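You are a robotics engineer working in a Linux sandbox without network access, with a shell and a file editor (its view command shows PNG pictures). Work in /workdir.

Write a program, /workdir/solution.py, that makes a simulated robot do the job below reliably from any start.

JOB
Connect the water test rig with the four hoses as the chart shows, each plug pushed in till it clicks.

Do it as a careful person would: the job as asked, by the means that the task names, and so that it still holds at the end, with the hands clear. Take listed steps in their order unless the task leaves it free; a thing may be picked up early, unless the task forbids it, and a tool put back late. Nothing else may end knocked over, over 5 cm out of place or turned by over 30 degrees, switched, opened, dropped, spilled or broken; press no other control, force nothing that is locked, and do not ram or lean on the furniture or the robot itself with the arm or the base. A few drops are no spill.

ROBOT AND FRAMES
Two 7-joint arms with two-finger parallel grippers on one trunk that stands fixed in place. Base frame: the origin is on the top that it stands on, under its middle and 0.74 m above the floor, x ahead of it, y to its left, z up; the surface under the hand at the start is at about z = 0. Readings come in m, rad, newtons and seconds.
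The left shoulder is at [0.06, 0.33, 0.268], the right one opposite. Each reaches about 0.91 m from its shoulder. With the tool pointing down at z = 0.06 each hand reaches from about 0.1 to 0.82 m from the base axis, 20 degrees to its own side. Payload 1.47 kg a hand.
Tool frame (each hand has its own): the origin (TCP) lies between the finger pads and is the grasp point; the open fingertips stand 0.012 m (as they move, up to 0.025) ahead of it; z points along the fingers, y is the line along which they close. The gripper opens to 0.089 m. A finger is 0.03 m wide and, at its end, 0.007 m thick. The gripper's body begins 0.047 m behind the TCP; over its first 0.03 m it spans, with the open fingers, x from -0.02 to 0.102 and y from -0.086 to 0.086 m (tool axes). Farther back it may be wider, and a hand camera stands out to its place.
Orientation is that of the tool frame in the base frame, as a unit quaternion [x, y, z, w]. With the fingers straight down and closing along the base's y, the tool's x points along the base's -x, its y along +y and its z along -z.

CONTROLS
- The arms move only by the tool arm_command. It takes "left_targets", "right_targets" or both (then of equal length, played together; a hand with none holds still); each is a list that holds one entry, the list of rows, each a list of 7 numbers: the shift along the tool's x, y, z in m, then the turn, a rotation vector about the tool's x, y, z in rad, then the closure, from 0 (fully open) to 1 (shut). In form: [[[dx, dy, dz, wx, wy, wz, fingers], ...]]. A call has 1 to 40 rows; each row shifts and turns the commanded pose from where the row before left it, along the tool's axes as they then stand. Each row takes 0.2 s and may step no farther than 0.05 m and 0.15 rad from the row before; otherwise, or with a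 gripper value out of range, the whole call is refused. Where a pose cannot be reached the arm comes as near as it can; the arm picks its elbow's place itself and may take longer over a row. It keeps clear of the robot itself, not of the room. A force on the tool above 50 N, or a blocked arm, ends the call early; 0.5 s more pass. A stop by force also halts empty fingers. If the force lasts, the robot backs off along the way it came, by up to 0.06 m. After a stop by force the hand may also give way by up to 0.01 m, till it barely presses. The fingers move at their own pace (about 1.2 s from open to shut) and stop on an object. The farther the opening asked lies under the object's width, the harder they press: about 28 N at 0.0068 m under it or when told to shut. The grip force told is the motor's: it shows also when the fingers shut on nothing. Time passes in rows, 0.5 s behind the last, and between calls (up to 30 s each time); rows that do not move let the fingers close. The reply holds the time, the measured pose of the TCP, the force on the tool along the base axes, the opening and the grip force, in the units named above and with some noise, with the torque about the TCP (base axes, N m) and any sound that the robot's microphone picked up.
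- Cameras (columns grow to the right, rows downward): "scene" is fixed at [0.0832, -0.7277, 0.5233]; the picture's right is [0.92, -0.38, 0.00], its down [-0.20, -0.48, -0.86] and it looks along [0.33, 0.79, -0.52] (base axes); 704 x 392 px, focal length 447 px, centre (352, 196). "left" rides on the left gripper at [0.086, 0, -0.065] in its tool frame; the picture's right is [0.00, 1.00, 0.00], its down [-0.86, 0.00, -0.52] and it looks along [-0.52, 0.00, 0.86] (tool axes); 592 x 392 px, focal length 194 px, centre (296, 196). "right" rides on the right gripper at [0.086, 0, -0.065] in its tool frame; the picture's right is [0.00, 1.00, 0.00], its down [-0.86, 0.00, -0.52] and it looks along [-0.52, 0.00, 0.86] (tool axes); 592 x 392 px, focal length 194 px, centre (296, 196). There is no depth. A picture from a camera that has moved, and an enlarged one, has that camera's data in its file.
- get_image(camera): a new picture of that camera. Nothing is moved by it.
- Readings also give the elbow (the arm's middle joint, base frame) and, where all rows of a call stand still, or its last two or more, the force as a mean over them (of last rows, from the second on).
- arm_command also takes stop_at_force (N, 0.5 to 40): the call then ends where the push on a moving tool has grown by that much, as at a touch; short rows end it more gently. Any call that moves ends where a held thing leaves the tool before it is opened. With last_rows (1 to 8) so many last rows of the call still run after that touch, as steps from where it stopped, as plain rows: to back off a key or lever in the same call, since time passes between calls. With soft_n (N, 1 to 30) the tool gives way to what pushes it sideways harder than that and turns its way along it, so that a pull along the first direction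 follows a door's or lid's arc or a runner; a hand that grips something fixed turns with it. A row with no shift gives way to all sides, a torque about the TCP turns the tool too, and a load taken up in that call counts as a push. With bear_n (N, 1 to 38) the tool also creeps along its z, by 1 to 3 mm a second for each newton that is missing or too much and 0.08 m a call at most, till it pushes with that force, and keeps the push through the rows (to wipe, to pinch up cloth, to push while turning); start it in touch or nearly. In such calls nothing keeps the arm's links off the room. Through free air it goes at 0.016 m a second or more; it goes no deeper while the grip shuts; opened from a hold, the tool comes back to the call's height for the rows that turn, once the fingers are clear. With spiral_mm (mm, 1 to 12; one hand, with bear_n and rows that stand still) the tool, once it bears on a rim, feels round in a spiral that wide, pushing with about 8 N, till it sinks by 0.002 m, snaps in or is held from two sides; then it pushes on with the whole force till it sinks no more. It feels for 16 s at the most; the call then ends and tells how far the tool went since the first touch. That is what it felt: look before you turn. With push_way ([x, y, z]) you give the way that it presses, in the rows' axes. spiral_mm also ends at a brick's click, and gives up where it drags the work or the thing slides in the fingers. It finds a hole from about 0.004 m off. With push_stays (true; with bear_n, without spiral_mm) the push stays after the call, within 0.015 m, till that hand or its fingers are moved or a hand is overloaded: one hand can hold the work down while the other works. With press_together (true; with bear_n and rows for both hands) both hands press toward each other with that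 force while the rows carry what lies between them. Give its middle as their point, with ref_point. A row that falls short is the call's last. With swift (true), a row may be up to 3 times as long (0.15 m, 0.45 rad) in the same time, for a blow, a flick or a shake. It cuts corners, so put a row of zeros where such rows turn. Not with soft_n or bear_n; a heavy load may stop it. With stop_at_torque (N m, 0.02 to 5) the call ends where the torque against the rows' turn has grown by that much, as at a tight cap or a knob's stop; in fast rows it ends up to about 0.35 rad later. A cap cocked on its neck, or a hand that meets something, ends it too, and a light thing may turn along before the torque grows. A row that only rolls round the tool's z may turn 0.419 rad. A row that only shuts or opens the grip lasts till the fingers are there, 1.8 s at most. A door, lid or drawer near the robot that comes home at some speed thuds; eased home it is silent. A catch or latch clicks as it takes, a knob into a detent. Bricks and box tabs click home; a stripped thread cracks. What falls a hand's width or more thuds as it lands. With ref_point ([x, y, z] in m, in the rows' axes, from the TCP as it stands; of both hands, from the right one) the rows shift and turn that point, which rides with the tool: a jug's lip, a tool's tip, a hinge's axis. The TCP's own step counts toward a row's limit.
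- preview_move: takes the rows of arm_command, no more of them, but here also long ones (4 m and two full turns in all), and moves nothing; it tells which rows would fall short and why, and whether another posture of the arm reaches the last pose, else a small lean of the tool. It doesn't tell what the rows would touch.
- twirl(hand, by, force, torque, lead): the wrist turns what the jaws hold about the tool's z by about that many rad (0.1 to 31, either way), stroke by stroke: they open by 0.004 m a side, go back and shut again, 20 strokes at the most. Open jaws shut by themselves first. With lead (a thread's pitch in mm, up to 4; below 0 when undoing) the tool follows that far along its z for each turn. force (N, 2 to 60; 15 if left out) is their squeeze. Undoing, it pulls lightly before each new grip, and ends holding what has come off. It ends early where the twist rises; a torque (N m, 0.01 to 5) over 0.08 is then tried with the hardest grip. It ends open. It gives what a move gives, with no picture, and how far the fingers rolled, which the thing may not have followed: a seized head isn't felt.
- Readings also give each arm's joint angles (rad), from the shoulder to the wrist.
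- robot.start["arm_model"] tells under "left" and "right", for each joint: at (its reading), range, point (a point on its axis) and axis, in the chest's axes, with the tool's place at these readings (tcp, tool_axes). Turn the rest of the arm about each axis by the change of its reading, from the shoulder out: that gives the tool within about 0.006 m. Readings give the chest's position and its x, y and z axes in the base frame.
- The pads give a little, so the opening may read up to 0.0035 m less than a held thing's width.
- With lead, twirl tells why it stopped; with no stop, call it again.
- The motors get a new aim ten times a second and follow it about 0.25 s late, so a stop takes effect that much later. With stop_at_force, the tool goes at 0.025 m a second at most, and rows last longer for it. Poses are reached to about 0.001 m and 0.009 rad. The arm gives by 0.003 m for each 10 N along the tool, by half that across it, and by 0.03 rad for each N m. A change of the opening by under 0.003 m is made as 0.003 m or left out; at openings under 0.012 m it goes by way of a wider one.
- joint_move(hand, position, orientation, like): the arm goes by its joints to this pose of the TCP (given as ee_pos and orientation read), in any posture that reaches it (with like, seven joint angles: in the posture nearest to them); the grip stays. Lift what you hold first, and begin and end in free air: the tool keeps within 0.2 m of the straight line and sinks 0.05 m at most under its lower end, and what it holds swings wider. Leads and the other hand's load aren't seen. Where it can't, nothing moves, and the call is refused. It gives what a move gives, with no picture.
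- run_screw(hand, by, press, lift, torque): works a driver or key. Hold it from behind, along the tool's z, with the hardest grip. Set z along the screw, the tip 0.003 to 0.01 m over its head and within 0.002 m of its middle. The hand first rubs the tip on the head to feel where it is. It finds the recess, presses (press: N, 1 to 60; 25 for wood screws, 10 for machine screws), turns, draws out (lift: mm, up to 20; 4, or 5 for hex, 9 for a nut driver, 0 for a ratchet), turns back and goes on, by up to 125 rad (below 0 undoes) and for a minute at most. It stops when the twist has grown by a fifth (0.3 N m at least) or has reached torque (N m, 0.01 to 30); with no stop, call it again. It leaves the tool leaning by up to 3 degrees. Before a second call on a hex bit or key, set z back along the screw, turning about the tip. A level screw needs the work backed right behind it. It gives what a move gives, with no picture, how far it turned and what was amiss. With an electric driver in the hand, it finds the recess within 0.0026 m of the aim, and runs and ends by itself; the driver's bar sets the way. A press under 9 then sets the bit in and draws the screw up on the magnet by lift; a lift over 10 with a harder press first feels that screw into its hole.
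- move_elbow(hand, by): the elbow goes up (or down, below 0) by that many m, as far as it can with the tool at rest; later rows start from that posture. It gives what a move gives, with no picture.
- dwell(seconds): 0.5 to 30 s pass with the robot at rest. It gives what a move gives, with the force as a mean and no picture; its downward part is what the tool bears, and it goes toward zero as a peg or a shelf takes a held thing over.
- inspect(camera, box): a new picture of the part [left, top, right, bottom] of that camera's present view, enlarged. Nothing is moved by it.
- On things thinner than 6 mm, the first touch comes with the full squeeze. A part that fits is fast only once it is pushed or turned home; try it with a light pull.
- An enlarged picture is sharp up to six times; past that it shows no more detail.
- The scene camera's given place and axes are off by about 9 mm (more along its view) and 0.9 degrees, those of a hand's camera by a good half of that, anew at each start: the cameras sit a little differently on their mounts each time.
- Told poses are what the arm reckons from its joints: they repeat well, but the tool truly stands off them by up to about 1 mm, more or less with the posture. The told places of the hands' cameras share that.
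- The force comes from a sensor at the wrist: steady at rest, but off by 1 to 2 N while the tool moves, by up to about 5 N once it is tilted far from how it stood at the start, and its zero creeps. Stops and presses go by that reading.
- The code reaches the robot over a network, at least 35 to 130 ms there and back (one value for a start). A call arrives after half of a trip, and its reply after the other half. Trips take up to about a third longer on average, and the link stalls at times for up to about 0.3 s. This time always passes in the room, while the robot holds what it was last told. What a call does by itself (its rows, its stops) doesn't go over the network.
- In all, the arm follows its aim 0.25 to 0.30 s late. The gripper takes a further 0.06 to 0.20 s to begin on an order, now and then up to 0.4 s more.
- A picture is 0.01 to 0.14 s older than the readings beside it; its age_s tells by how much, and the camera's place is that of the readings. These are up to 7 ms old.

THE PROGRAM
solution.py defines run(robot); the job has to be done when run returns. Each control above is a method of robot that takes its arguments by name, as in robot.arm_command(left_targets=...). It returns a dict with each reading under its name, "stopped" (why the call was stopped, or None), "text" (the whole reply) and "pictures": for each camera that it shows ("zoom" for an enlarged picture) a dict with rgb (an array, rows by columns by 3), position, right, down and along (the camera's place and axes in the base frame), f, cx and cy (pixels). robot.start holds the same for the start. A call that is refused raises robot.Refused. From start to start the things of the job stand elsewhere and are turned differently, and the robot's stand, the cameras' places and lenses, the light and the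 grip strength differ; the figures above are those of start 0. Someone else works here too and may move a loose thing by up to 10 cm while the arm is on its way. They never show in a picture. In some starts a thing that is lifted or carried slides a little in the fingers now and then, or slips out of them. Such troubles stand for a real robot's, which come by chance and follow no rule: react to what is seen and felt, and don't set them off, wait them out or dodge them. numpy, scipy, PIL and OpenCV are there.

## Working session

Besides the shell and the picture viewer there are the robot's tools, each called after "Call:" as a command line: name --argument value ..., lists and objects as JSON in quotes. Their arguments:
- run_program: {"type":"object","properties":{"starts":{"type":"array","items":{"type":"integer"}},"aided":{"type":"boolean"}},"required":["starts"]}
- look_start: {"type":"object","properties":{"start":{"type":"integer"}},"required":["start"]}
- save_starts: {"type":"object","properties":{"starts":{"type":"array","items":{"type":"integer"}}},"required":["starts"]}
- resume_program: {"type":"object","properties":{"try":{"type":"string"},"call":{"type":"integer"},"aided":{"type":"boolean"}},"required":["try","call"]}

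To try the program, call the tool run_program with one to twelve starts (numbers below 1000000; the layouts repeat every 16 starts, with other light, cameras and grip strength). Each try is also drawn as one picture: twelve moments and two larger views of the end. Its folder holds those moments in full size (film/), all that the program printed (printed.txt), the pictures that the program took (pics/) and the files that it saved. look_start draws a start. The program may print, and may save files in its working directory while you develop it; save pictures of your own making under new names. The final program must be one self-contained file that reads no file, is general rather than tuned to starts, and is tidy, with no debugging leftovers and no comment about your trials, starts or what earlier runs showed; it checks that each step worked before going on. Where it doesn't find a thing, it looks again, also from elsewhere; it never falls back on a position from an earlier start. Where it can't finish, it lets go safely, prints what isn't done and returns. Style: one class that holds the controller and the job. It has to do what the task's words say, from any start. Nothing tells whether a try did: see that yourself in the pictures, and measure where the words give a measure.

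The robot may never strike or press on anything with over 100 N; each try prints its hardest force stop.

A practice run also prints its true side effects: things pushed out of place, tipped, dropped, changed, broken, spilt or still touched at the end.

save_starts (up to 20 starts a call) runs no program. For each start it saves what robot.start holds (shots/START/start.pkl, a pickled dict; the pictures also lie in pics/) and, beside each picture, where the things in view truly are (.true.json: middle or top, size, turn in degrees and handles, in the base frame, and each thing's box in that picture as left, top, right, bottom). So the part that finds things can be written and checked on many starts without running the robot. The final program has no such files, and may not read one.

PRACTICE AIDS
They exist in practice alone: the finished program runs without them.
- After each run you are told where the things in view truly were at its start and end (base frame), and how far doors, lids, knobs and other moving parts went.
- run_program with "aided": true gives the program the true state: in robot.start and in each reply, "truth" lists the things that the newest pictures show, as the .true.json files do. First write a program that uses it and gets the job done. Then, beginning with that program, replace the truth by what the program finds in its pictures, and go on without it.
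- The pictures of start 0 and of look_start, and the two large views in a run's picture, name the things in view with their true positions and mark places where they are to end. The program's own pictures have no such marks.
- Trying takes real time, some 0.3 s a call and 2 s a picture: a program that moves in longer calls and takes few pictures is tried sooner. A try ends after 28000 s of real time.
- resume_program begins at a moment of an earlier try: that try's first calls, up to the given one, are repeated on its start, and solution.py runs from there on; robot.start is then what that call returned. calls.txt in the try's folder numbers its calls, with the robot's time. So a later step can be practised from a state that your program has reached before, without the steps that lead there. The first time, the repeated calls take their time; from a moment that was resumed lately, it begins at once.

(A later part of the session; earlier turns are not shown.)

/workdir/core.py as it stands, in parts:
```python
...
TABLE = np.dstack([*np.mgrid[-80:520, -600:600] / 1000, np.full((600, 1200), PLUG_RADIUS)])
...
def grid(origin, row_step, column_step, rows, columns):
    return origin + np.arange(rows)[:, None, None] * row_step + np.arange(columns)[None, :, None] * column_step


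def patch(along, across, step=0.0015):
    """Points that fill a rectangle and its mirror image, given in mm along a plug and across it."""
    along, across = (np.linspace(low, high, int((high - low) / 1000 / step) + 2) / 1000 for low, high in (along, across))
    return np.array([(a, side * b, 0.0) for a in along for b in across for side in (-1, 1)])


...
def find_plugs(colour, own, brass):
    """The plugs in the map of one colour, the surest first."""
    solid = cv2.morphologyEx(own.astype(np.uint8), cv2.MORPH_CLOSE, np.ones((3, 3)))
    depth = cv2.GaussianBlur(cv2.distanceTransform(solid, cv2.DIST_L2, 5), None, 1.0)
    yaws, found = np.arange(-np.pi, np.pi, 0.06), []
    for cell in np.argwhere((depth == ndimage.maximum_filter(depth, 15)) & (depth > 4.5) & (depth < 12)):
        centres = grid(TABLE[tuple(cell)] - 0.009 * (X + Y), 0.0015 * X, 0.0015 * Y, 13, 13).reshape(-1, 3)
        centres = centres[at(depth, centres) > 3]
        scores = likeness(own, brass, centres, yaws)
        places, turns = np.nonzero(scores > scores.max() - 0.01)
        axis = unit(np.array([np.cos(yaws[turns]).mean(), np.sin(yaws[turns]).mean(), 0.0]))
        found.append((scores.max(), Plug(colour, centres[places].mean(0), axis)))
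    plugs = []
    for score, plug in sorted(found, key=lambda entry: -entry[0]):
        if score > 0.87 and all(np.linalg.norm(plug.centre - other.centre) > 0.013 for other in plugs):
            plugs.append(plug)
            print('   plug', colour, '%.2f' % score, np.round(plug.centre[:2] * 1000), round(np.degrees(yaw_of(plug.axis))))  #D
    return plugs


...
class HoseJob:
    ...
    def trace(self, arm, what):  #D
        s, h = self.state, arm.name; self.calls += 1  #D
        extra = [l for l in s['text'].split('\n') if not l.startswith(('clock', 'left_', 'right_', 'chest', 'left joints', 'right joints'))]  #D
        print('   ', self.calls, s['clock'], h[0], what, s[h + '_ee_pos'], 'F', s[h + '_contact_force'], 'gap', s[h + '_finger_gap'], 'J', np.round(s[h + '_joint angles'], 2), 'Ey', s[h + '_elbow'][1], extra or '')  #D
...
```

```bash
        raise RuntimeError(f"the {arm.name} camera could not be calibrated")

    def study_rig(self):
        left, right = self.arms
        self.park(left)
        self.park(right)
        self.read_chart(right)
        self.find_sockets(right)
        for arm in (right, left):
            self.calibrate(arm)
            self.swing(arm, self.pose(arm)[0] + 0.07 * Z, tool_axes(0, -0.3))
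            self.park(arm)

    def depth(self, points):
        """How far behind the rig's face points lie."""
        return (points - self.sockets.mean(0)) @ self.inward

    def sockets_for(self, colour):
        return [index for index in range(SOCKETS) if self.chart[index] == colour]

    def seated(self, index):
        """The plug as it sits in a socket."""
        return Plug(self.chart[index], self.sockets[index] - SEAT * self.inward, self.inward)

    # ---- the hoses on the table

    def survey(self, standpoint):
        """Looks down on the table with both hands, from one of three standpoints."""
        front, groups = self.sockets[:, 0].mean(), []
        for arm in self.arms:
            y = arm.side * 0.19 + (0.0, 0.04, -0.04)[standpoint % 3]
            self.swing(arm, np.array([max(front - 0.05, 0.3), y, 0.36]), tool_axes(0, -0.54))
            self.open_to(arm, FULL_GAP)
            tiles = ((front - 0.18, 1.2), (front - 0.26, 2.7), (front - 0.10, 2.7))
            groups.append([self.look(arm, [x, y + arm.side * 0.03, 0.0], times) for x, times in tiles])
        self.take_stock(groups)

    def take_stock(self, groups):
        """Checks that the plugs that were put in are still there, and finds the others and the hoses."""
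        for index in sorted(self.done):
            share = max(barrel_share(view, self.seated(index)) for views in groups for view in views)
            if share < 0.8: print('SEATED', index, '%.2f' % share)  #D
            if share < 0.3:
                self.done.remove(index)
        rgb = table_map(groups)
        brass = brass_mask(rgb)
        self.fixed = self.obstacles(brass)
        free = (self.depth(TABLE) < -0.007) & (self.fixed < 0) & (TABLE[..., 0] > -0.03)
        self.masks = {colour: fill_holes(mask, 90) & free for colour, mask in colour_masks(rgb).items()}
        for colour, own in self.masks.items():
            ends = [self.sockets[index] - 0.05 * self.inward for index in self.sockets_for(colour) if index in self.done]
            self.plugs[colour] = find_plugs(colour, own, brass)[:2 - len(ends)]
            self.lines[colour] = trace_hose(own, self.others(colour), ends + [plug.centre for plug in self.plugs[colour]])
        self.top = rgb.copy()  #D
        for line in self.lines.values():  #D
            for p in line: cv2.circle(self.top, tuple(int(v) for v in np.round((p - TABLE[0, 0])[1::-1] * 1000)), 1, (255, 255, 255), -1)  #D
        for p in sum(self.plugs.values(), []): cv2.line(self.top, *(tuple(int(v) for v in np.round((q - TABLE[0, 0])[1::-1] * 1000)) for q in (p.centre, p.centre + .035 * p.axis)), (255, 0, 255), 2)  #D
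        cv2.imwrite('top%02d.jpg' % self.surveys, self.top[::-1, ::-1, ::-1]); self.surveys += 1  #D

    def obstacles(self, brass):
        """A map of the heights of the rig, the seated plugs, the robot's mast and any wooden boards."""
        depth, along = self.depth(TABLE), np.cross(Z, self.inward)
        beside = ((TABLE - self.sockets[0]) @ along < 0.05) & ((TABLE - self.sockets[-1]) @ along > -0.05)
        boards = ndimage.maximum_filter(ndimage.minimum_filter(fill_holes(brass, 2500), 35), 39)
        heights = np.select([beside & (depth > 0.02), beside & (depth > -0.001), beside & (depth > -0.007),
                             np.hypot(TABLE[..., 0], TABLE[..., 1]) < 0.06, boards],
                            [2 * BLOCK_HEIGHT, BLOCK_HEIGHT, 0.009, 0.3, 0.03], -0.01)
        for index in self.done:
            lane = np.abs((TABLE - self.sockets[index]) @ along) < PLUG_RADIUS + 0.002
            heights[lane & (depth > -0.045) & (depth < 0)] = SOCKET_HEIGHT + PLUG_RADIUS
        return heights

    def others(self, colour):
        return np.any([mask for other, mask in self.masks.items() if other != colour], axis=0)

    # ---- choosing the next step

    def clears(self, pose, gap):
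        """Whether the hand in a pose is clear of what must not be touched."""
        points = pose[0] + np.vstack(hand_points(gap)) @ pose[1].T
        return np.all(at(self.fixed, points) < points[:, 2])

    def grasp_cost(self, plug, slide, others):
        """How much is in the way of a grasp: infinite for fixed things, else by the other hoses under the fingers."""
        poses = grasp_poses(plug, slide)
        if not (self.clears(poses[0], GAP) and self.clears(poses[-1], GAP + 0.004)):
            return np.inf
        ends = poses[0][0] + hand_points(GAP)[0] @ poses[0][1].T
        body = plug.centre + patch((-9, 26), (0, 6)) @ poses[-1][1].T
        return (30 * at(others, ends[ends[:, 2] < 2 * HOSE_RADIUS]).mean() + 40 * at(others, body).mean()
                + 0.6 * bool(slide) + 10 * abs(slide))

    def fenced_in(self, plug, socket):
        """Whether a plug lies in the loop of a connected hose, and would hook it on the way to its socket."""
        for colour, line in self.lines.items():
            first, last = self.sockets_for(colour)
            if {first, last} <= self.done and not first < socket < last:
                loop = np.vstack([self.sockets[first], line, self.sockets[last]])[:, :2].astype(np.float32)
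                if cv2.pointPolygonTest(loop, (float(plug.centre[0]), float(plug.centre[1])), False) > 0:
                    return True
        return False

    def loose_ends(self):
        """Yields, for each loose end: how soon it is due, its colour, its socket and its hose's line from there on.

        A hose that is begun comes first, then those nearest to the rig. Of a hose's two ends, that one
        comes first which leaves the hose stretched out.
        """
        for colour, line in self.lines.items():
            free = [index for index in self.sockets_for(colour) if index not in self.done]
            if len(free) == 1:
                yield 0.0, colour, free[0], line[::-1]
            elif free:
                line = line if line[0, 1] > line[-1, 1] else line[::-1]
                for socket, way in zip(free, (line, line[::-1])):
                    span = abs(self.sockets[socket, 1] - way[-1, 1])
                    yield 3 - 30 * self.depth(line).mean() + 20 * max(0.33 - span, 0) + 2 * abs(0.45 - span), colour, socket, way

    def options(self):
        """Yields the ways to go on, each with its cost: a plug to put in, or a hose to pull so that its plug comes free."""
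        for due, colour, socket, line in self.loose_ends():
            others = self.others(colour)
            grips = [(plug, 0.0) for plug in self.plugs[colour] if np.linalg.norm(plug.centre - line[0]) < 0.01]
            grips += [(Plug(colour, line[place], unit(line[place - 1] - line[place + 3])), min(0.01 * place, 0.12))
                      for place in range(5, min(len(line) - 8, 20))]
            for (plug, pull), slide in product(grips, SLIDES):
                cost = self.grasp_cost(plug, slide, others) + 8 * self.fenced_in(plug, socket) + (2 + 10 * pull) * bool(pull)
                cost += sum(0.7 + 1.0 * (plan.slide == slide) for plan in self.tried_at(plug))
                if cost < 15:
                    yield due + cost, Plan(plug, socket, pull, slide, None, None)

    def tried_at(self, plug):
        return [plan for plan in self.tried
                if plan.plug.colour == plug.colour and np.linalg.norm(plan.plug.centre - plug.centre) < 0.025]

    def ready_pose(self, socket):
        """Where the hand holds a plug a little in front of a socket."""
        position = self.sockets[socket] - (TIP + GRIP_BACK + 0.022) * self.inward + GRIP_DEPTH * Z
        return position, tool_axes(yaw_of(self.inward))

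    def choose(self):
        """The cheapest option that an arm can carry out, with that arm and its posture, or None."""
        for cost, plan in sorted(self.options(), key=lambda option: option[0])[:150]:
            poses = grasp_poses(plan.plug, plan.slide)
            if plan.pull:
                poses += pull_poses(poses[-1], plan.pull)
                if not self.clears(poses[-1], GAP + 0.01):
                    continue
            else:
                ready = self.ready_pose(plan.socket)
                poses += [above(poses[-1]), above(ready), ready, (ready[0] + 0.04 * self.inward, ready[1])]
            arms = sorted(self.arms, key=lambda arm: -arm.side * (poses[0][0][1] + poses[-1][0][1]))
            used = Counter((old.wrist < 0, old.arm.name) for old in self.tried_at(plan.plug))
            for wrist, arm in sorted(product(WRISTS, arms), key=lambda way: used[way[0] < 0, way[1].name]):
                if reaches(arm, wrist, poses):
                    print('PLAN', plan.plug.colour, np.round(plan.plug.centre[:2] * 1000), round(np.degrees(yaw_of(plan.plug.axis))), 'socket', plan.socket, 'pull %.2f' % plan.pull, 'slide', plan.slide, arm.name, wrist, 'cost %.1f' % cost, 'call', self.calls)  #D
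                    return plan._replace(arm=arm, wrist=wrist)
        return None

    # ---- handling plugs and hoses

    def step_in(self, arm, wrist):
        """Takes the other hand aside and this one to its station, in the posture that the work needs."""
        other = next(other for other in self.arms if other is not arm)
        self.swing(other, np.array([0.3, other.side * 0.38, 0.36]), tool_axes(other.side * 0.6, -0.54))
        self.open_to(arm, GAP)
        self.swing(arm, *arm.station)
        if wrist:
            self.swing(arm, *arm.station, wrist)

    def step_out(self, arm):
        """Lets go, and takes the hand up and back to its station."""
        self.open_to(arm, GAP + 0.007)
        self.move(arm, above(self.pose(arm), 0.12), step=0.02)
        self.move(arm, approach_poses(arm, self.pose(arm))[0], arm.station)
        if abs(self.reading(arm, "joint angles")[4]) > 1:
            self.swing(arm, *arm.station)

    def locate(self, arm, plug):
        """A close look at a plug on the table."""
        view, across = self.look(arm, plug.centre, 4), np.cross(Z, plug.axis)
        seen = fit_plug(view, plug, np.array([0.0025 * plug.axis, 0.002 * across, 0.002 * Z]),
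                        np.array([0.08 * across, 0.05 * Z]))
        self.log[-1].update(guess=tuple(plug), fit=tuple(seen))  #D
        print('   table fit', np.round((seen.centre - plug.centre) * 1000, 1), 'yaw %.1f tilt %.1f score %.2f share %.2f' % (np.degrees(wrap(yaw_of(seen.axis) - yaw_of(plug.axis))), np.degrees(seen.axis[2]), fit_plug.score, barrel_share(view, seen)))  #D
        if barrel_share(view, seen) < 0.6:
            raise RuntimeError("the plug is not where it was")
        return seen

    def check_grip(self, arm, radius):
        if abs(self.reading(arm, "finger_gap") - 2 * radius) > 0.0025:
            raise RuntimeError("the fingers do not hold what they should")

    def grip(self, arm, poses, radius):
        """Comes down gently round a plug or a hose and shuts the fingers on it."""
        self.go(arm, above(poses[0], 0.07), step=0.01)
        self.move(arm, poses[0], step=0.004, stop_at_force=6)
        if poses[1:]:
            self.move(arm, *poses[1:-1], step=0.005, turn=0.06, stop_at_force=12)
        self.move(arm, poses[-1], step=0.002, stop_at_force=6)
        if np.linalg.norm(self.pose(arm)[0] - poses[-1][0]) > 0.0035:
            raise RuntimeError("the fingers did not get down")
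        self.open_to(arm, 0.0)
        self.check_grip(arm, radius)

    def sight(self, arm, colour, socket):
        """One close look for both the held plug (in the tool's frame) and the socket's mouth."""
        position, axes = self.pose(arm)
        back, across, down = axes.T
        plug = Plug(colour, position - GRIP_BACK * back + GRIP_DEPTH * down, -back)
        view = self.look(arm, plug.centre - 0.006 * back, 3.6)
        ray = unit(plug.centre - view.position)
        seen = fit_plug(view, plug, np.array([0.003 * np.cross(ray, across), 0.002 * ray, 0.0007 * across]),
                        np.array([0.07 * down, 0.01 * across]))
        mouth = socket_near(view, self.sockets[socket], self.inward, 0.005, MOUTH_RADIUS)
        self.log[-1].update(guess=tuple(plug), fit=tuple(seen))  #D
        print('   hand fit', np.round((seen.centre - position) @ axes * 1000, 1), 'tilt %.1f score %.2f' % (np.degrees(seen.axis @ down), fit_plug.score), 'mouth', None if mouth is None else np.round((mouth - self.sockets[socket])[1:] * 1000, 1), [(np.round((t['centre'] - position) @ axes * 1000, 1), t['tilt']) for t in self.log[-1]['truth'] or [] if t['name'] == colour + ' hose plug' and np.linalg.norm(t['centre'] - position) < 0.05] or '')  #D
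        return Plug(colour, (seen.centre - position) @ axes, seen.axis @ axes), self.sockets[socket] if mouth is None else mouth

    def push_home(self, arm, colour, socket):
        """From the ready pose, feels the held plug into its socket. Tells whether it clicked and withstands a pull."""
        held, mouth = self.sight(arm, colour, socket)
        axes = tool_axes(yaw_of(self.inward), np.clip(0.8 * held.axis[2], -0.15, 0.25))
        touch = mouth - axes @ (held.centre + TIP * held.axis)
        self.move(arm, (touch - 0.012 * self.inward, axes), step=0.004, stop_at_force=10)
        self.move(arm, (touch - 0.004 * self.inward, axes), step=0.003, stop_at_force=10)
        self.move(arm, rest=2, bear_n=26, spiral_mm=6, push_way=(self.inward @ axes).tolist())
        clicked = any(sound in line for line in self.state["text"].splitlines() if line.startswith("heard")
                      for sound in ("snap", "click"))
        position, axes = self.pose(arm)
        sunk = (position - touch) @ self.inward
        print('   pushed', np.round((position - touch) * 1000, 1), clicked)  #D
        holds = self.move(arm, (position - 0.008 * self.inward, axes), step=0.001, stop_at_force=4 if clicked else 10)
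        return bool(holds) and (clicked or sunk > TIP - SEAT - 0.002)

    def plug_in(self, plan):
        """Takes a plug to its socket and pushes it home. One that will not go in is laid back."""
        arm, ready = plan.arm, self.ready_pose(plan.socket)
        poses = grasp_poses(self.locate(arm, plan.plug), plan.slide)
        self.grip(arm, poses, PLUG_RADIUS)
        try:
            self.go(arm, above(poses[-1]), above(ready), step=0.02, turn=0.1, stop_at_force=12)
            for _ in range(3):
                self.go(arm, ready, step=0.005, rest=1, stop_at_force=15)
                self.check_grip(arm, PLUG_RADIUS)
                if self.push_home(arm, plan.plug.colour, plan.socket):
                    self.done.add(plan.socket)
                    return
                position, axes = self.pose(arm)
                self.go(arm, (position - 0.012 * self.inward, axes), step=0.003, stop_at_force=15)
            raise RuntimeError("the plug did not go in")
        except RuntimeError:
            if self.reading(arm, "finger_gap") > HOSE_RADIUS:
                self.move(arm, above(self.pose(arm)), above(poses[-1]), step=0.02, turn=0.1, stop_at_force=15)
                self.move(arm, above(self.pose(arm), poses[-1][0][2] + 0.002), step=0.005, stop_at_force=5)
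            raise

    def pull_free(self, plan):
        """Draws a hose back along itself, so that its plug comes to lie where it can be taken."""
        poses = grasp_poses(plan.plug, plan.slide)
        self.grip(plan.arm, poses, HOSE_RADIUS)
        self.move(plan.arm, *pull_poses(poses[-1], plan.pull), step=0.005, stop_at_force=8)

    def carry_out(self, plan):
        self.tried.append(plan)
        try:
            self.step_in(plan.arm, plan.wrist)
            self.go(plan.arm, *approach_poses(plan.arm, grasp_poses(plan.plug, plan.slide)[0]), rest=1)
            if plan.pull:
                self.pull_free(plan)
            else:
                self.plug_in(plan)
        except RuntimeError as failure:
            print(f"{plan.plug.colour} hose: {failure}; looking again")
        self.step_out(plan.arm)

    def connect_all(self):
        idle = 0
        while True:
            self.survey(idle)
            if len(self.done) == SOCKETS:
                return
            if idle > 4 or len(self.tried) >= 5 * SOCKETS:
                raise RuntimeError("no further plug could be put in")
            plan = self.choose()
            idle = 0 if plan else idle + 1
            if plan:
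                self.carry_out(plan)

    def run(self):
        try:
            self.study_rig()
            self.connect_all()
            print("All eight plugs are in as the chart shows.")
        except (RuntimeError, self.robot.Refused) as failure:
            missing = [f"socket {index + 1}" + (f" ({self.chart[index]})" if self.chart else "")
                       for index in range(SOCKETS) if index not in self.done]
            print(f"Not done: {failure}. Without a plug, counted from the left: {', '.join(missing)}.")
            for arm in self.arms:
                self.open_to(arm, GAP + 0.007)
                position, axes = self.pose(arm)
                self.move(arm, (position + max(0.2 - position[2], 0) * Z, axes))
E
cat > tail.py <<'E'


def restore(job,path,done=()):
    import pickle
    d=pickle.load(open(path,'rb'))
    job.chart,job.sockets,job.inward,job.done=d['chart'],d['sockets'],d['inward'],set(done)
    for a in job.arms:
        a.correction,c=d['arms'][a.name]; a.camera=View(*c); a.closure=1-job.reading(a,'finger_gap')/0.0888 if job.reading(a,'gripper_force')<5 else 1.0; a.closure=float(np.clip(a.closure,0,1))
def run(robot):
    import pickle,sys,traceback
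    np.set_printoptions(precision=4,suppress=True,linewidth=170)
    if 'arm_model' not in robot.start or 'left' not in robot.start.get('pictures',{}):
        s=pickle.load(open('/workdir/shots/0/start.pkl','rb'))
        if 'left_ee_pos' not in robot.start: robot.start.update(robot.dwell(seconds=0.5))
        robot.start['arm_model']=s['arm_model']; robot.start['pictures']=s['pictures']
    job=HoseJob(robot)
    out=sys.stdout; sys.stdout=open('trace.txt','w')
    try:
        test(job,robot)
    finally:
        sys.stdout.close(); sys.stdout=out
        pickle.dump(job.log,open('log.pkl','wb'))
        pickle.dump(dict(chart=job.chart,sockets=job.sockets,inward=job.inward,arms={a.name:(a.correction,tuple(a.camera)) for a in job.arms}),open('job.pkl','wb'))
E
cat > t1.py <<'E'
def test(job,robot):
    job.run()
E
cat > mk.sh <<'E'
#!/bin/bash
cat lib.py job.py > core.py; cat core.py ${1:-t1.py} tail.py > solution.py; python3 -c "import solution"
E
chmod +x mk.sh; ./mk.sh
cp dev.py dev_old.py; sed -i 's/from core import/from core_old import/' dev_old.py
cat > dev.py <<'E'
import pickle, numpy as np, cv2, os, sys, io, contextlib
from core import *
np.set_printoptions(precision=4,suppress=True,linewidth=170)
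def load(run): return pickle.load(open(f'runs/{run}/log.pkl','rb'))
def V(l):
    v=View(*l['view']); return corrected(v._replace(rgb=cv2.imdecode(v.rgb,1)),l['corr'])
def show(ims,n=3,name='v/a.png'):
    ims=list(ims)
    H=max(m.shape[0] for m in ims); W=max(m.shape[1] for m in ims)
    ims=[np.pad(m,((0,H-m.shape[0]),(0,W-m.shape[1]),(0,0))) for m in ims]
    n=min(n,len(ims))
    while len(ims)%n: ims.append(ims[0]*0)
    cv2.imwrite(name,np.vstack([np.hstack(ims[i:i+n]) for i in range(0,len(ims),n)])[...,::-1])
def draw(view,plug,img=None,gain=True):
    img=(255*(view.rgb/255.)**(0.55 if gain else 1)).astype(np.uint8).copy() if img is None else img
    ac=unit(np.cross(plug.axis,view.position-plug.centre)); F=np.stack([plug.axis,np.cross(ac,plug.axis),ac])
    for p in project(view,plug.centre+plug_outline()@F).reshape(-1,2): cv2.circle(img,tuple(int(v) for v in np.round(p*16)),12,(255,0,255),-1,cv2.LINE_AA,4)
    return img
def fake(run):
    job=HoseJob(SimpleNamespace(start=pickle.load(open('shots/0/start.pkl','rb'))))
    d=pickle.load(open(f'runs/{run}/job.pkl','rb')); job.chart,job.sockets,job.inward=d['chart'],d['sockets'],d['inward']
    return job
def stock(job,L,k):
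    S=[l for l in L if l['tag']=='survey' and l['survey']==k]
    job.done=set(S[0]['done']); job.surveys=0; job.take_stock([[V(l) for l in S if l['hand']==h] for h in ('left','right')])
def crop(top,s=.6): return cv2.resize(top[::-1,::-1][100:500,100:1100],None,fx=s,fy=s,interpolation=cv2.INTER_AREA)
E
cat > o1.py <<'E'
from dev import *
import dev_old,time,re
ims=[]
for run,ks in (('014_start0',(0,2,8,13)),('014_start7',(0,4,8,13))):
    L=load(run); job=fake(run)
    C=[l for l in L if l['tag'] in('cover','<listcomp>')]
    G=[]
    for l in C:
        if l['tag']=='cover' and l['f']<200: G.append([])
        if G: G[-1].append(l)
    T=open(f'runs/{run}/trace.txt').read().split('PLAN')[1:]
    for k in ks:
        job.done={int(re.search(r'socket (\d)',t)[1]) for t in T[:k] if 'FAIL' not in t}
        gs=[[ (lambda v:View(v.rgb,v.f,v.centre,v.position,v.axes))(dev_old.V(l)) for l in g] for g in G[2*k:2*k+2]]
        t=time.time(); job.surveys=0; job.take_stock(gs); t1=time.time(); job.choose(); print(k,job.done,'%.1f %.1f'%(t1-t,time.time()-t1),[len(l) for l in job.lines.values()])
        ims.append(crop(job.top,.75))
show(ims,2)
E
python3 o1.py | grep -v '   plug'
```

```text
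PLAN yellow [ 296. -253.] -95 socket 6 pull 0.00 slide 0.0 right 0.0 cost 5.1 call 0
0 set() 19.8 3.1 [46, 47, 47, 47]
PLAN yellow [216.  43.] 73 socket 2 pull 0.09 slide 0.0 left 0.0 cost 2.9 call 0
2 {6} 21.2 2.8 [47, 42, 47, 47]
PLAN yellow [195. 144.] 83 socket 2 pull 0.00 slide 0.0 left 0.0 cost 0.0 call 0
8 {5, 6, 7} 17.5 1.9 [38, 43, 47, 47]
PLAN yellow [188.  18.] 75 socket 2 pull 0.12 slide 0.0 left 0.0 cost 3.2 call 0
13 {1, 3, 4, 5, 6, 7} 19.1 0.8 [38, 45, 39, 44]
PLAN red [ 342. -260.] -84 socket 7 pull 0.00 slide -0.02 right -2.35 cost 5.2 call 0
0 set() 19.5 2.9 [46, 47, 46, 46]
PLAN red [172. -65.] 58 socket 5 pull 0.10 slide 0.0 left 0.0 cost 3.0 call 0
4 {2, 7} 14.3 2.3 [42, 42, 47, 47]
PLAN red [213.  10.] 62 socket 5 pull 0.00 slide -0.02 left 0.0 cost 0.9 call 0
8 {2, 3, 7} 13.9 2.0 [42, 42, 47, 43]
PLAN yellow [ 190. -171.] -75 socket 6 pull 0.00 slide -0.02 right -2.35 cost 1.7 call 0
13 {2, 3, 7} 14.5 2.0 [43, 42, 48, 43]
```

View /workdir/v/a.png

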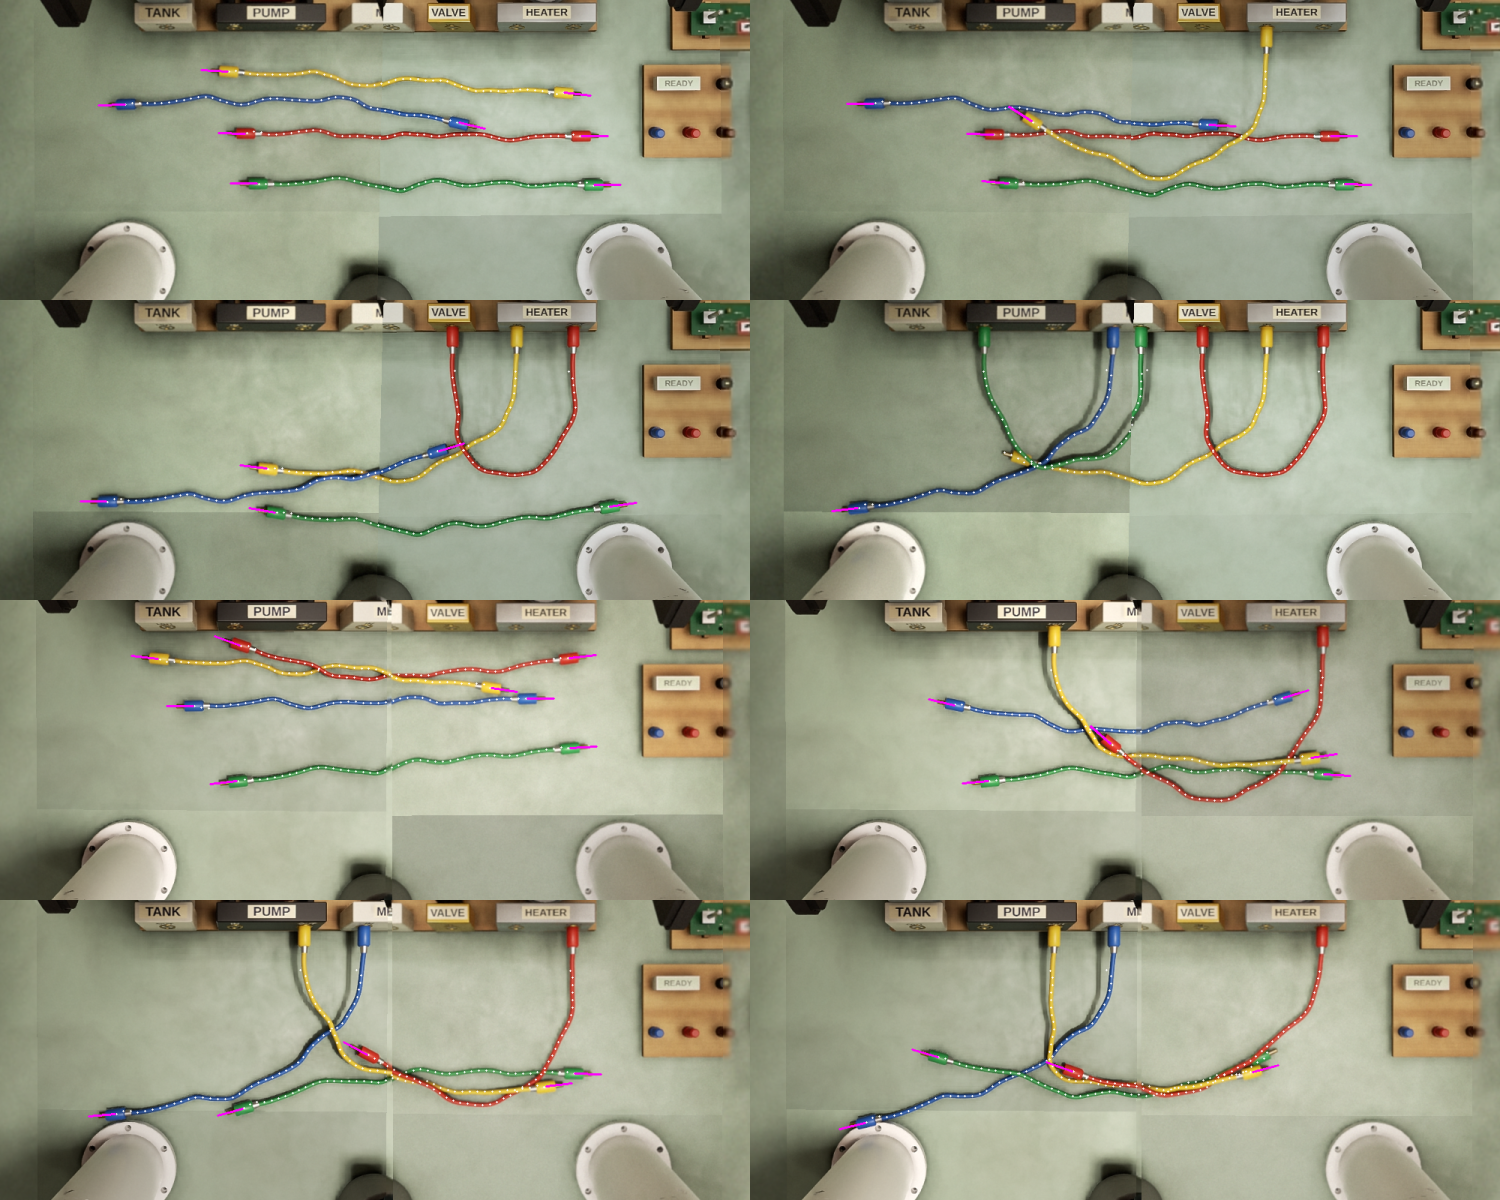

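```bash
cd /workdir && sed -e "s/for run,ks in .*/for run,ks in (('014_start0',(2,)),):/" -e 's/^show.*//' o1.py > /tmp/o1.py && PYTHONPATH=. python3 -m cProfile -s cumtime /tmp/o1.py | grep -E 'core.py' | head -14 | cut -c1-110
```

```text
Traceback (most recent call last):
  File "/tmp/o1.py", line 1, in <module>
    from dev import *
  File "/workdir/dev.py", line 1, in <module>
    import pickle, numpy as np, cv2, os, sys, io, contextlib
ModuleNotFoundError: No module named 'cv2'
```

```bash
cd /workdir && cp /tmp/o1.py o2.py && python3 -m cProfile -s cumtime o2.py | grep -E 'core.py' | head -14 | cut -c1-110
```

```text
        1    0.017    0.017   20.183   20.183 core.py:661(take_stock)
        4    0.050    0.013   17.672    4.418 core.py:320(find_plugs)
      280    3.601    0.013   17.496    0.062 core.py:306(likeness)
     5587    8.215    0.001   13.039    0.002 core.py:294(at)
        1    0.001    0.001    2.954    2.954 core.py:764(choose)
      663    0.012    0.000    2.936    0.004 core.py:742(options)
      784    0.027    0.000    2.899    0.004 core.py:706(grasp_cost)
    20920    1.066    0.000    2.688    0.000 core.py:76(patch)
     2987    0.079    0.000    2.365    0.001 core.py:371(hand_points)
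     1563    0.051    0.000    1.465    0.001 core.py:701(clears)
        4    0.582    0.145    1.392    0.348 core.py:340(trace_hose)
        1    0.082    0.082    0.881    0.881 core.py:283(table_map)
        8    0.105    0.013    0.765    0.096 core.py:104(mosaic)
        2    0.014    0.007    0.729    0.364 core.py:1(<module>)
```

```bash
cd /workdir && cat > rep.py <<'E'
def rep(f,*pairs):
    s=open(f).read()
    for a,b in zip(pairs[::2],pairs[1::2]):
        assert s.count(a)==1,(s.count(a),a); s=s.replace(a,b)
    open(f,'w').write(s)
E
python3 - <<'E'
from rep import rep
rep('lib.py','''    for cell in np.argwhere((depth == ndimage.maximum_filter(depth, 15)) & (depth > 4.5) & (depth < 12)):
        centres = grid(TABLE[tuple(cell)]''','''    peaks, count = ndimage.label((depth == ndimage.maximum_filter(depth, 15)) & (depth > 4.5) & (depth < 12))
    for cell in ndimage.maximum_position(depth, peaks, np.arange(1, count + 1)):
        centres = grid(TABLE[cell]''',
'''    return np.array([(a, side * b, 0.0) for a in along for b in across for side in (-1, 1)])''',
'''    return (along[:, None, None] * X + np.r_[across, -across][:, None] * Y).reshape(-1, 3)''')
E
./mk.sh; python3 -m cProfile -s cumtime o2.py | grep -E 'core.py|PLAN' | head -6 | cut -c1-110; python3 -c "
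from scipy import ndimage;import numpy as np
print(ndimage.maximum_position(np.zeros((4,4)),np.zeros((4,4),int),np.arange(1,1)))"
```

```text
PLAN yellow [216.  43.] 73 socket 2 pull 0.09 slide 0.0 left 0.0 cost 2.9 call 0
        1    0.009    0.009    3.890    3.890 core.py:662(take_stock)
        4    0.009    0.002    1.399    0.350 core.py:320(find_plugs)
        4    0.623    0.156    1.374    0.344 core.py:341(trace_hose)
        1    0.001    0.001    1.212    1.212 core.py:765(choose)
      652    0.007    0.000    1.195    0.002 core.py:743(options)
[]
```

Call:
run_program --starts '[16,23,26,19]' --aided true

```text
start 16: the program ran to its end; ended at 761 s after 481 calls; force stops 0; side effects: none; picture: runs/016_start16/film.png
truly, at the start (base frame, m): blue hose middle [0.28, 0.11, 0.004]; blue hose plug middle [0.279, 0.334, 0.008], turned -175.0 degrees; blue hose plug middle [0.255, -0.113, 0.008], turned -9.0 degrees; green hose middle [0.174, -0.066, 0.004]; green hose plug middle [0.174, 0.158, 0.008], turned -179.0 degrees; green hose plug middle [0.173, -0.291, 0.008], turned 179.0 degrees; yellow hose middle [0.31, -0.027, 0.004]; yellow hose plug middle [0.323, 0.197, 0.008], turned 180.0 degrees; yellow hose plug middle [0.295, -0.251, 0.008], turned 10.0 degrees; red hose middle [0.239, -0.05, 0.004]; red hose plug middle [0.241, 0.175, 0.008], turned -8.0 degrees; red hose plug middle [0.238, -0.275, 0.008], turned 13.0 degrees; hose chart middle [0.6, -0.044, 0.133], turned -85.0 degrees; blue button middle [0.243, -0.37, 0.019], turned -90.0 degrees; display module middle [0.307, -0.397, 0.015], turned -90.0 degrees
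truly, at the end (base frame, m): blue hose middle [0.263, 0.15, 0.019]; blue hose plug middle [0.365, 0.272, 0.038], turned 100.0 degrees; blue hose plug middle [0.365, 0.028, 0.038], turned -96.0 degrees; green hose middle [0.258, 0.078, 0.022]; green hose plug middle [0.365, 0.188, 0.038], turned 109.0 degrees; green hose plug middle [0.365, -0.032, 0.038], turned -90.0 degrees; yellow hose middle [0.272, -0.045, 0.024]; yellow hose plug middle [0.365, 0.101, 0.038], turned 95.0 degrees; yellow hose plug middle [0.365, -0.188, 0.038], turned 120.0 degrees; red hose middle [0.249, -0.186, 0.024]; red hose plug middle [0.365, -0.108, 0.038], turned -89.0 degrees; red hose plug middle [0.364, -0.258, 0.038], turned 154.0 degrees; blue button middle [0.243, -0.37, 0.019], turned -90.0 degrees; display module middle [0.307, -0.397, 0.015], turned -90.0 degrees; hose chart middle [0.6, -0.044, 0.133], turned -85.0 degrees; red button middle [0.243, -0.415, 0.019], turned -90.0 degrees

start 23: the program ran to its end; ended at 769 s after 506 calls; force stops 1, the hardest at 61 N; side effects: none; picture: runs/016_start23/film.png
truly, at the start (base frame, m): blue hose middle [0.282, 0.02, 0.004]; blue hose plug middle [0.277, 0.244, 0.008], turned -176.0 degrees; blue hose plug middle [0.288, -0.205, 0.008], turned 6.0 degrees; green hose middle [0.199, -0.037, 0.004]; green hose plug middle [0.176, 0.186, 0.008], turned -173.0 degrees; green hose plug middle [0.221, -0.261, 0.008], turned -176.0 degrees; yellow hose middle [0.324, 0.067, 0.006]; yellow hose plug middle [0.34, 0.29, 0.008], turned -5.0 degrees; yellow hose plug middle [0.302, -0.157, 0.008], turned -30.0 degrees; red hose middle [0.327, -0.037, 0.006]; red hose plug middle [0.358, 0.182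, 0.008], turned 91.0 degrees; red hose plug middle [0.341, -0.259, 0.008], turned 170.0 degrees; hose chart middle [0.607, 0.087, 0.133], turned -97.0 degrees; blue button middle [0.243, -0.37, 0.019], turned -90.0 degrees; display module middle [0.307, -0.397, 0.015], turned -90.0 degrees; red button middle [0.243, -0.415, 0.019], turned -90.0 degrees
truly, at the end (base frame, m): blue hose middle [0.262, 0.143, 0.019]; blue hose plug middle [0.365, 0.271, 0.038], turned 117.0 degrees; blue hose plug middle [0.364, 0.028, 0.038], turned -94.0 degrees; green hose middle [0.255, 0.077, 0.026]; green hose plug middle [0.363, 0.188, 0.038], turned 122.0 degrees; green hose plug middle [0.365, -0.032, 0.038], turned -90.0 degrees; yellow hose middle [0.272, -0.046, 0.025]; yellow hose plug middle [0.365, 0.102, 0.038], turned -90.0 degrees; yellow hose plug middle [0.363, -0.188, 0.038], turned 101.0 degrees; red hose middle [0.286, -0.157, 0.03]; red hose plug middle [0.365, -0.108, 0.038], turned -92.0 degrees; red hose plug middle [0.365, -0.258, 0.038], turned -97.0 degrees; blue button middle [0.243, -0.37, 0.019], turned -90.0 degrees; hose chart middle [0.607, 0.087, 0.133], turned -97.0 degrees; display module middle [0.307, -0.397, 0.015], turned -90.0 degrees; red button middle [0.243, -0.415, 0.019], turned -90.0 degrees

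start 26: the program ran to its end; ended at 1758 s after 1029 calls; force stops 0; side effects: none; picture: runs/016_start26/film.png
truly, at the start (base frame, m): blue hose middle [0.239, 0.027, 0.004]; blue hose plug middle [0.24, 0.251, 0.008], turned -178.0 degrees; blue hose plug middle [0.237, -0.198, 0.008], turned 4.0 degrees; green hose middle [0.128, 0.033, 0.004]; green hose plug middle [0.158, 0.255, 0.008], turned 174.0 degrees; green hose plug middle [0.098, -0.19, 0.008], turned 171.0 degrees; yellow hose middle [0.286, 0.004, 0.004]; yellow hose plug middle [0.283, 0.228, 0.008], turned -177.0 degrees; yellow hose plug middle [0.289, -0.221, 0.008], turned 5.0 degrees; red hose middle [0.205, 0.082, 0.004]; red hose plug middle [0.208, 0.306, 0.008], turned -30.0 degrees; red hose plug middle [0.203, -0.143, 0.008], turned 4.0 degrees; hose chart middle [0.547, 0.075, 0.133], turned -89.0 degrees
truly, at the end (base frame, m): blue hose middle [0.213, 0.15, 0.019]; blue hose plug middle [0.315, 0.272, 0.038], turned 103.0 degrees; blue hose plug middle [0.315, 0.028, 0.038], turned -93.0 degrees; green hose middle [0.149, 0.052, 0.014]; green hose plug middle [0.092, 0.248, 0.008], turned 9.0 degrees; green hose plug middle [0.315, -0.032, 0.038], turned 64.0 degrees; yellow hose middle [0.228, -0.056, 0.026]; yellow hose plug middle [0.315, 0.101, 0.038], turned 92.0 degrees; yellow hose plug middle [0.315, -0.187, 0.038], turned -104.0 degrees; red hose middle [0.206, -0.186, 0.023]; red hose plug middle [0.315, -0.107, 0.038], turned 92.0 degrees; red hose plug middle [0.315, -0.258, 0.038], turned -109.0 degrees; hose chart middle [0.547, 0.075, 0.133], turned -89.0 degrees; blue button middle [0.193, -0.37, 0.019], turned -90.0 degrees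; display module middle [0.257, -0.397, 0.015], turned -90.0 degrees; red button middle [0.193, -0.415, 0.019], turned -90.0 degrees

start 19: the program ran to its end; ended at 568 s after 362 calls; force stops 0; side effects: none; picture: runs/016_start19/film.png
truly, at the start (base frame, m): blue hose middle [0.255, -0.098, 0.004]; blue hose plug middle [0.268, 0.126, 0.008], turned -180.0 degrees; blue hose plug middle [0.242, -0.322, 0.008], turned 2.0 degrees; green hose middle [0.263, 0.065, 0.006]; green hose plug middle [0.286, 0.287, 0.007], turned 171.0 degrees; green hose plug middle [0.278, -0.158, 0.008], turned -149.0 degrees; yellow hose middle [0.336, -0.025, 0.004]; yellow hose plug middle [0.348, 0.199, 0.008], turned 179.0 degrees; yellow hose plug middle [0.323, -0.249, 0.008], turned 1.0 degrees; red hose middle [0.194, -0.009, 0.004]; red hose plug middle [0.214, -0.232, 0.008], turned 7.0 degrees; hose chart middle [0.603, -0.075, 0.133], turned -94.0 degrees; display module middle [0.307, -0.447, 0.015], turned -90.0 degrees; blue button middle [0.243, -0.42, 0.019], turned -90.0 degrees; panel key rack middle [0.271, -0.465, 0.004], turned -90.0 degrees; red button middle [0.243, -0.465, 0.019], turned -90.0 degrees
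truly, at the end (base frame, m): blue hose middle [0.262, 0.098, 0.027]; blue hose plug middle [0.365, 0.222, 0.038], turned 92.0 degrees; blue hose plug middle [0.365, -0.022, 0.038], turned 29.0 degrees; green hose middle [0.255, 0.027, 0.018]; green hose plug middle [0.359, 0.138, 0.036], turned 109.0 degrees; green hose plug middle [0.365, -0.082, 0.038], turned -93.0 degrees; yellow hose middle [0.272, -0.096, 0.024]; yellow hose plug middle [0.365, 0.051, 0.038], turned 92.0 degrees; yellow hose plug middle [0.365, -0.238, 0.038], turned 105.0 degrees; red hose middle [0.252, -0.228, 0.022]; red hose plug middle [0.365, -0.158, 0.038], turned 92.0 degrees; red hose plug middle [0.365, -0.308, 0.038], turned 97.0 degrees; hose chart middle [0.603, -0.075, 0.133], turned -94.0 degrees; blue button middle [0.243, -0.42, 0.019], turned -90.0 degrees; display module middle [0.307, -0.447, 0.015], turned -90.0 degrees; red button middle [0.243, -0.465, 0.019], turned -90.0 degrees
```

```bash
cd /workdir; cat > tr.py <<'E'
import sys,re,glob
# one line per plan
for run in sys.argv[1:]:
    run=run.replace('runs/','')
    parts=open(f'runs/{run}/trace.txt').read().split('PLAN')
    print('==',run,*[l[:26] for l in parts[0].split('\n') if 'sights' in l or 'REFUSED' in l or 'Not done' in l])
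    for k,p in enumerate(parts[1:]):
        L=p.split('\n'); h=re.sub(r'\s+',' ',L[0]).replace('. ',' ').replace('.]',']').replace('[ ','[').replace(' pull 0.00','').replace(' slide 0.0 ',' ').replace('socket ','S').replace('left 0.0','L').replace('right 0.0','R').replace('cost ','c').replace('call ','@')
        out=[str(k)+h]
        for l in L[1:]:
            if 'hand fit' in l: out.append('h'+re.sub(r'\s+',' ',re.search(r'\[.*?\] tilt \S+',l)[0]).replace(' tilt ','t')+(' nomouth' if 'None' in l else ''))
            elif 'pushed' in l: out.append('p'+re.sub(r'\s+',' ',l.split('pushed ')[1]).replace(' True','').replace('[ ','['))
            elif 'hose:' in l: out.append('FAIL'+l.split('hose:')[1][:70].replace('; looking again',''))
            elif l.startswith(('SEATED','REFUSED','Not done','All','NOTE')): out.append(l[:90])
            elif 'thud' in l: out.append('thud')
            elif '50 N' in l: out.append('FORCESTOP')
        print(' '.join(out))
E
python3 tr.py runs/016*
```

```text
== 016_start16 right sights 27 miss 0.08  left sights 27 miss 0.07 [
0 yellow [295 -251] -96 S6 R c5.1 @92 h[-13.4 0.5 18.3]t-2.4 p[14.6 -0.1 1. ]
1 yellow [330 174] 72 S2 slide 0.02 L c0.8 @120 h[-11.3 0. 19.2]t-0.7 p[14.3 0.3 0.5]
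2 blue [280 334] 92 S0 L c6.3 @149 h[-10.8 0. 17.8]t-0.0 p[13.5 0.3 0.3]
3 blue [259 -94] -82 S3 slide 0.02 R c0.8 @177 h[-8.4 0.5 19.5]t0.0 p[13.3 0.2 0.7]
4 red [238 -275] -91 S7 right -2.35 c7.2 @206 h[-13. 0.5 19. ]t-2.0 p[15.1 -0.3 1.7]
5 red [232 52] 90 S5 pull 0.05 slide 0.02 L c3.3 @236 FAIL the fingers do not hold what they should
6 red [224 -51] 87 S5 pull 0.12 slide 0.02 right -2.35 c4.0 @257 FAIL the fingers do not hold what they should
7 red [226 -84] 101 S5 pull 0.12 slide 0.02 right -2.1 c4.0 @280 FAIL the fingers do not hold what they should
8 red [238 51] 91 S5 pull 0.05 slide 0.035 left -2.35 c4.5 @303 FAIL the fingers do not hold what they should
9 red [218 -76] 101 S5 pull 0.12 slide -0.02 right -2.35 c4.7 @326 FAIL the fingers do not hold what they should
10 red [216 -79] 99 S5 pull 0.12 right -2.35 c4.6 @349
11 red [211 14] 73 S5 L c0.0 @372 h[-10.8 0.3 18.4]t-1.5 p[14.1 -0.1 0.9]
12 green [174 158] 87 S1 left 0.4 c9.1 @400 h[-11.6 0.2 18. ]t-2.4 p[15.1 0.2 0.6]
13 green [192 -113] -87 S4 pull 0.05 R c2.5 @429
14 green [196 -120] -78 S4 slide 0.02 right -2.35 c1.5 @450 h[-13.4 0.5 17.6]t-4.0 p[15.7 0.4 2.1] All eight plugs are in as the chart shows.
== 016_start19 right sights 27 miss 0.06  left sights 27 miss 0.13 [
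0 yellow [322 -249] -93 S6 slide -0.02 right -2.35 c5.0 @96 h[-8.8 0.3 17.1]t0.6 p[12.9 0.1 1.7]
1 yellow [326 127] 69 S2 slide 0.02 L c0.8 @127 h[-9.7 -0.3 20.5]t-1.9 p[14.4 -0.4 0.2]
2 green [275 -156] -77 S4 slide 0.02 R c7.4 @156 h[-12.2 0.4 18.4]t1.7 p[13.8 -0.2 0.2]
3 green [270 278] 73 S1 left -2.35 c0.0 @185 h[-12.1 -0.2 19.1]t-3.8 p[11.4 -0.1 1.3] False h[-11.9 -0.2 19.1]t-4.7 p[11.3 0.4 1.5] False SEATED 1 0.74
4 red [214 -232] -87 S7 right -2.1 c8.7 @222 h[-10.3 0.2 18.4]t0.0 p[14.1 0.2 1.3]
5 red [135 19] 97 S5 L c0.4 @252 h[-10.4 -0.6 18.1]t-0.1 p[12.6 -0.8 1.3]
6 blue [266 88] 89 S0 pull 0.05 L c17.3 @280 SEATED 1 0.77
7 blue [241 -373] -91 S3 right -2.35 c12.1 @301 h[-12.3 0.1 19.5]t-0.3 p[15.6 0. 0. ] SEATED 1 0.78
8 blue [205 304] 74 S0 slide -0.02 left -2.35 c0.8 @331 h[-12.7 -0.3 18.7]t-0.8 p[15.6 0.2 0.7] SEATED 1 0.78 All eight plugs are in as the chart shows.
== 016_start23 right sights 27 miss 0.09  left sights 27 miss 0.09 [
0 red [341 -258] -84 S7 slide -0.02 right -2.35 c5.3 @92 h[-11.4 -0.3 18.7]t-1.3 p[12.6 0. 2.6]
1 yellow [291 -182] -85 S6 slide 0.02 R c5.8 @123 FAIL the fingers did not get down
2 blue [279 237] 88 S0 L c6.1 @144 h[-11. 0.1 16.6]t-0.1 p[13.1 0.1 1. ]
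3 blue [236 -78] -77 S3 R c0.0 @172 h[-12.6 -0.3 18. ]t-0.1 p[13.2 1. 1.2]
4 green [177 186] 95 S1 left -2.35 c8.3 @200 h[-12. 0.3 17.5]t-1.9 p[14.9 -0.2 1.5]
5 green [186 -154] -87 S4 R c0.0 @230 h[-13.6 -0.4 18.4]t-1.4 p[14.2 -0.1 0.2]
6 yellow [334 172] 83 S2 pull 0.09 slide 0.05 L c10.9 @258 FAIL the fingers do not hold what they should
7 yellow [288 -156] -87 S6 R c11.5 @279 h[-10.9 -0.5 18.4]t-3.6 p[7.5 0.1 3.6] False h[-10.2 -0.1 18.4]t-2.1 nomouth p[10.2 0.4 1.4] False
8 red [183 49] 113 S5 L c0.1 @314 h[-10.8 0.1 16.9]t-1.1 p[13. -0.8 2. ]
9 yellow [249 140] 73 S2 pull 0.05 L c2.5 @342 SEATED 4 0.00
10 yellow [222 135] 70 S2 slide -0.02 L c1.9 @363 FAIL the fingers did not get down
11 yellow [227 132] 65 S2 slide -0.035 left -2.35 c2.3 @384 FAIL the fingers did not get down
12 yellow [208 69] 75 S2 pull 0.07 L c2.7 @407
13 yellow [140 121] 86 S2 slide -0.02 L c0.8 @428 h[-11.4 0.1 16.7]t-0.8 p[13.6 0.3 1.2]
14 green [105 37] -113 S4 pull 0.09 R c2.9 @457
15 green [140 24] -85 S4 R c0.0 @478 h[-10.5 -0.4 17.5]t-0.0 p[12.4 0.1 1.2] All eight plugs are in as the chart shows.
== 016_start26 right sights 26 miss 0.10  left sights 27 miss 0.07 [
0 yellow [292 -220] -89 S6 slide -0.02 right -2.35 c5.0 @92 h[-10.2 0.1 18. ]t-1.6 p[10.4 -0.2 1.4] False h[-8.6 -0.2 16.5]t-0.6 p[13.2 0.2 1.3]
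1 yellow [239 118] 69 S2 pull 0.05 L c3.2 @130
2 yellow [179 9] 52 S2 pull 0.12 R c3.2 @151
3 yellow [72 -61] 110 S2 pull 0.05 L c2.5 @172
4 yellow [50 -97] 125 S2 pull 0.05 L c2.5 @193
5 yellow [75 -94] 150 S2 pull 0.06 L c2.6 @214
6 yellow [79 -103] 147 S2 pull 0.07 slide 0.02 right -2.1 c4.2 @235
7 yellow [72 -120] 147 S2 pull 0.09 L c3.6 @259
8 yellow [91 -130] 144 S2 pull 0.10 slide 0.02 right -2.1 c5.2 @280 FAIL the fingers did not get down
9 yellow [63 -89] 114 S2 pull 0.05 slide -0.02 left -2.35 c5.4 @302 FAIL the fingers do not hold what they should
10 yellow [83 -124] 137 S2 pull 0.09 slide -0.02 L c6.0 @325 FAIL the fingers did not get down
11 yellow [98 -122] 144 S2 pull 0.10 slide 0.035 right -2.1 c5.6 @345 FAIL the fingers did not get down
12 yellow [66 -88] 115 S2 pull 0.05 slide 0.035 right -2.1 c6.2 @367 FAIL the fingers do not hold what they should
13 blue [232 201] 78 S0 L c6.4 @390 h[-10.4 -0. 17.6]t-0.2 p[13.6 -0.1 0.5]
14 blue [229 -93] -80 S3 R c0.0 @418 h[-13.2 0.1 19.6]t-0.3 p[17. 0.1 -0.8]
15 yellow [66 -88] 115 S2 pull 0.05 slide -0.035 left -2.35 c7.0 @446 FAIL the fingers do not hold what they should
16 red [205 -137] -85 S7 R c7.0 @469 h[-12.8 0. 18.2]t-1.1 p[17.2 0. -1. ]
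17 red [164 3] 81 S5 pull 0.09 L c2.9 @497
18 red [146 50] 71 S5 slide -0.02 L c1.9 @518 h[-12.7 -0.2 18.4]t-1.1 p[13.2 -0.6 0.9]
19 yellow [87 -118] 139 S2 pull 0.09 slide -0.035 left -2.6 c7.3 @547 FAIL the fingers do not hold what they should
20 yellow [115 -121] 146 S2 pull 0.11 slide 0.05 right -2.1 c4.9 @570 FAIL the fingers did not get down
21 yellow [88 -132] 144 S2 pull 0.10 slide -0.05 L c7.6 @592
22 yellow [106 86] 110 S2 L c0.0 @614 h[-11.3 -0.1 17.9]t-2.8 p[14.7 0. 1. ]
23 green [144 -166] -96 S4 slide -0.02 right -2.35 c10.3 @642 FAIL the fingers did not get down
24 green [144 -167] -94 S4 slide -0.035 left 0.4 c10.6 @665 FAIL the fingers did not get down
25 green [125 -166] -92 S4 left -2.35 c10.9 @687 h[-13. -0.1 17. ]t-5.6 p[14. -0.4 0.9]
26 green [114 194] 102 S1 pull 0.11 left -2.35 c3.1 @717 FAIL the hand fell short
27 green [122 166] 111 S1 pull 0.12 left -2.35 c3.2 @735
28 green [94 172] 103 S1 pull 0.10 left -2.35 c3.0 @758
29 green [77 152] 114 S1 pull 0.11 left -2.35 c3.1 @781
30 green [93 131] 122 S1 pull 0.12 left 0.4 c3.2 @804
31 green [114 109] 115 S1 pull 0.12 L c3.2 @826
32 green [126 84] 101 S1 pull 0.12 L c3.2 @847
33 green [132 134] 97 S1 pull 0.12 L c3.2 @868
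34 green [68 183] 101 S1 pull 0.06 slide -0.02 left -2.35 c3.4 @889 FAIL the fingers do not hold what they should
35 green [89 99] 120 S1 pull 0.12 L c3.2 @912
36 green [99 131] 107 S1 pull 0.12 slide -0.02 left -2.35 c4.7 @933 FAIL the fingers do not hold what they should
37 green [96 168] 89 S1 pull 0.08 slide -0.035 right -2.35 c4.5 @956 FAIL the fingers do not hold what they should
38 green [112 83] 106 S1 pull 0.12 slide -0.02 left -2.35 c4.7 @979 FAIL the fingers do not hold what they should
39 green [94 178] 87 S1 pull 0.07 slide -0.05 left -2.35 c5.2 @1002 FAIL the fingers do not hold what they should Not done: no further plug could be put in. Without a plug, counted from the left: socket 2
```

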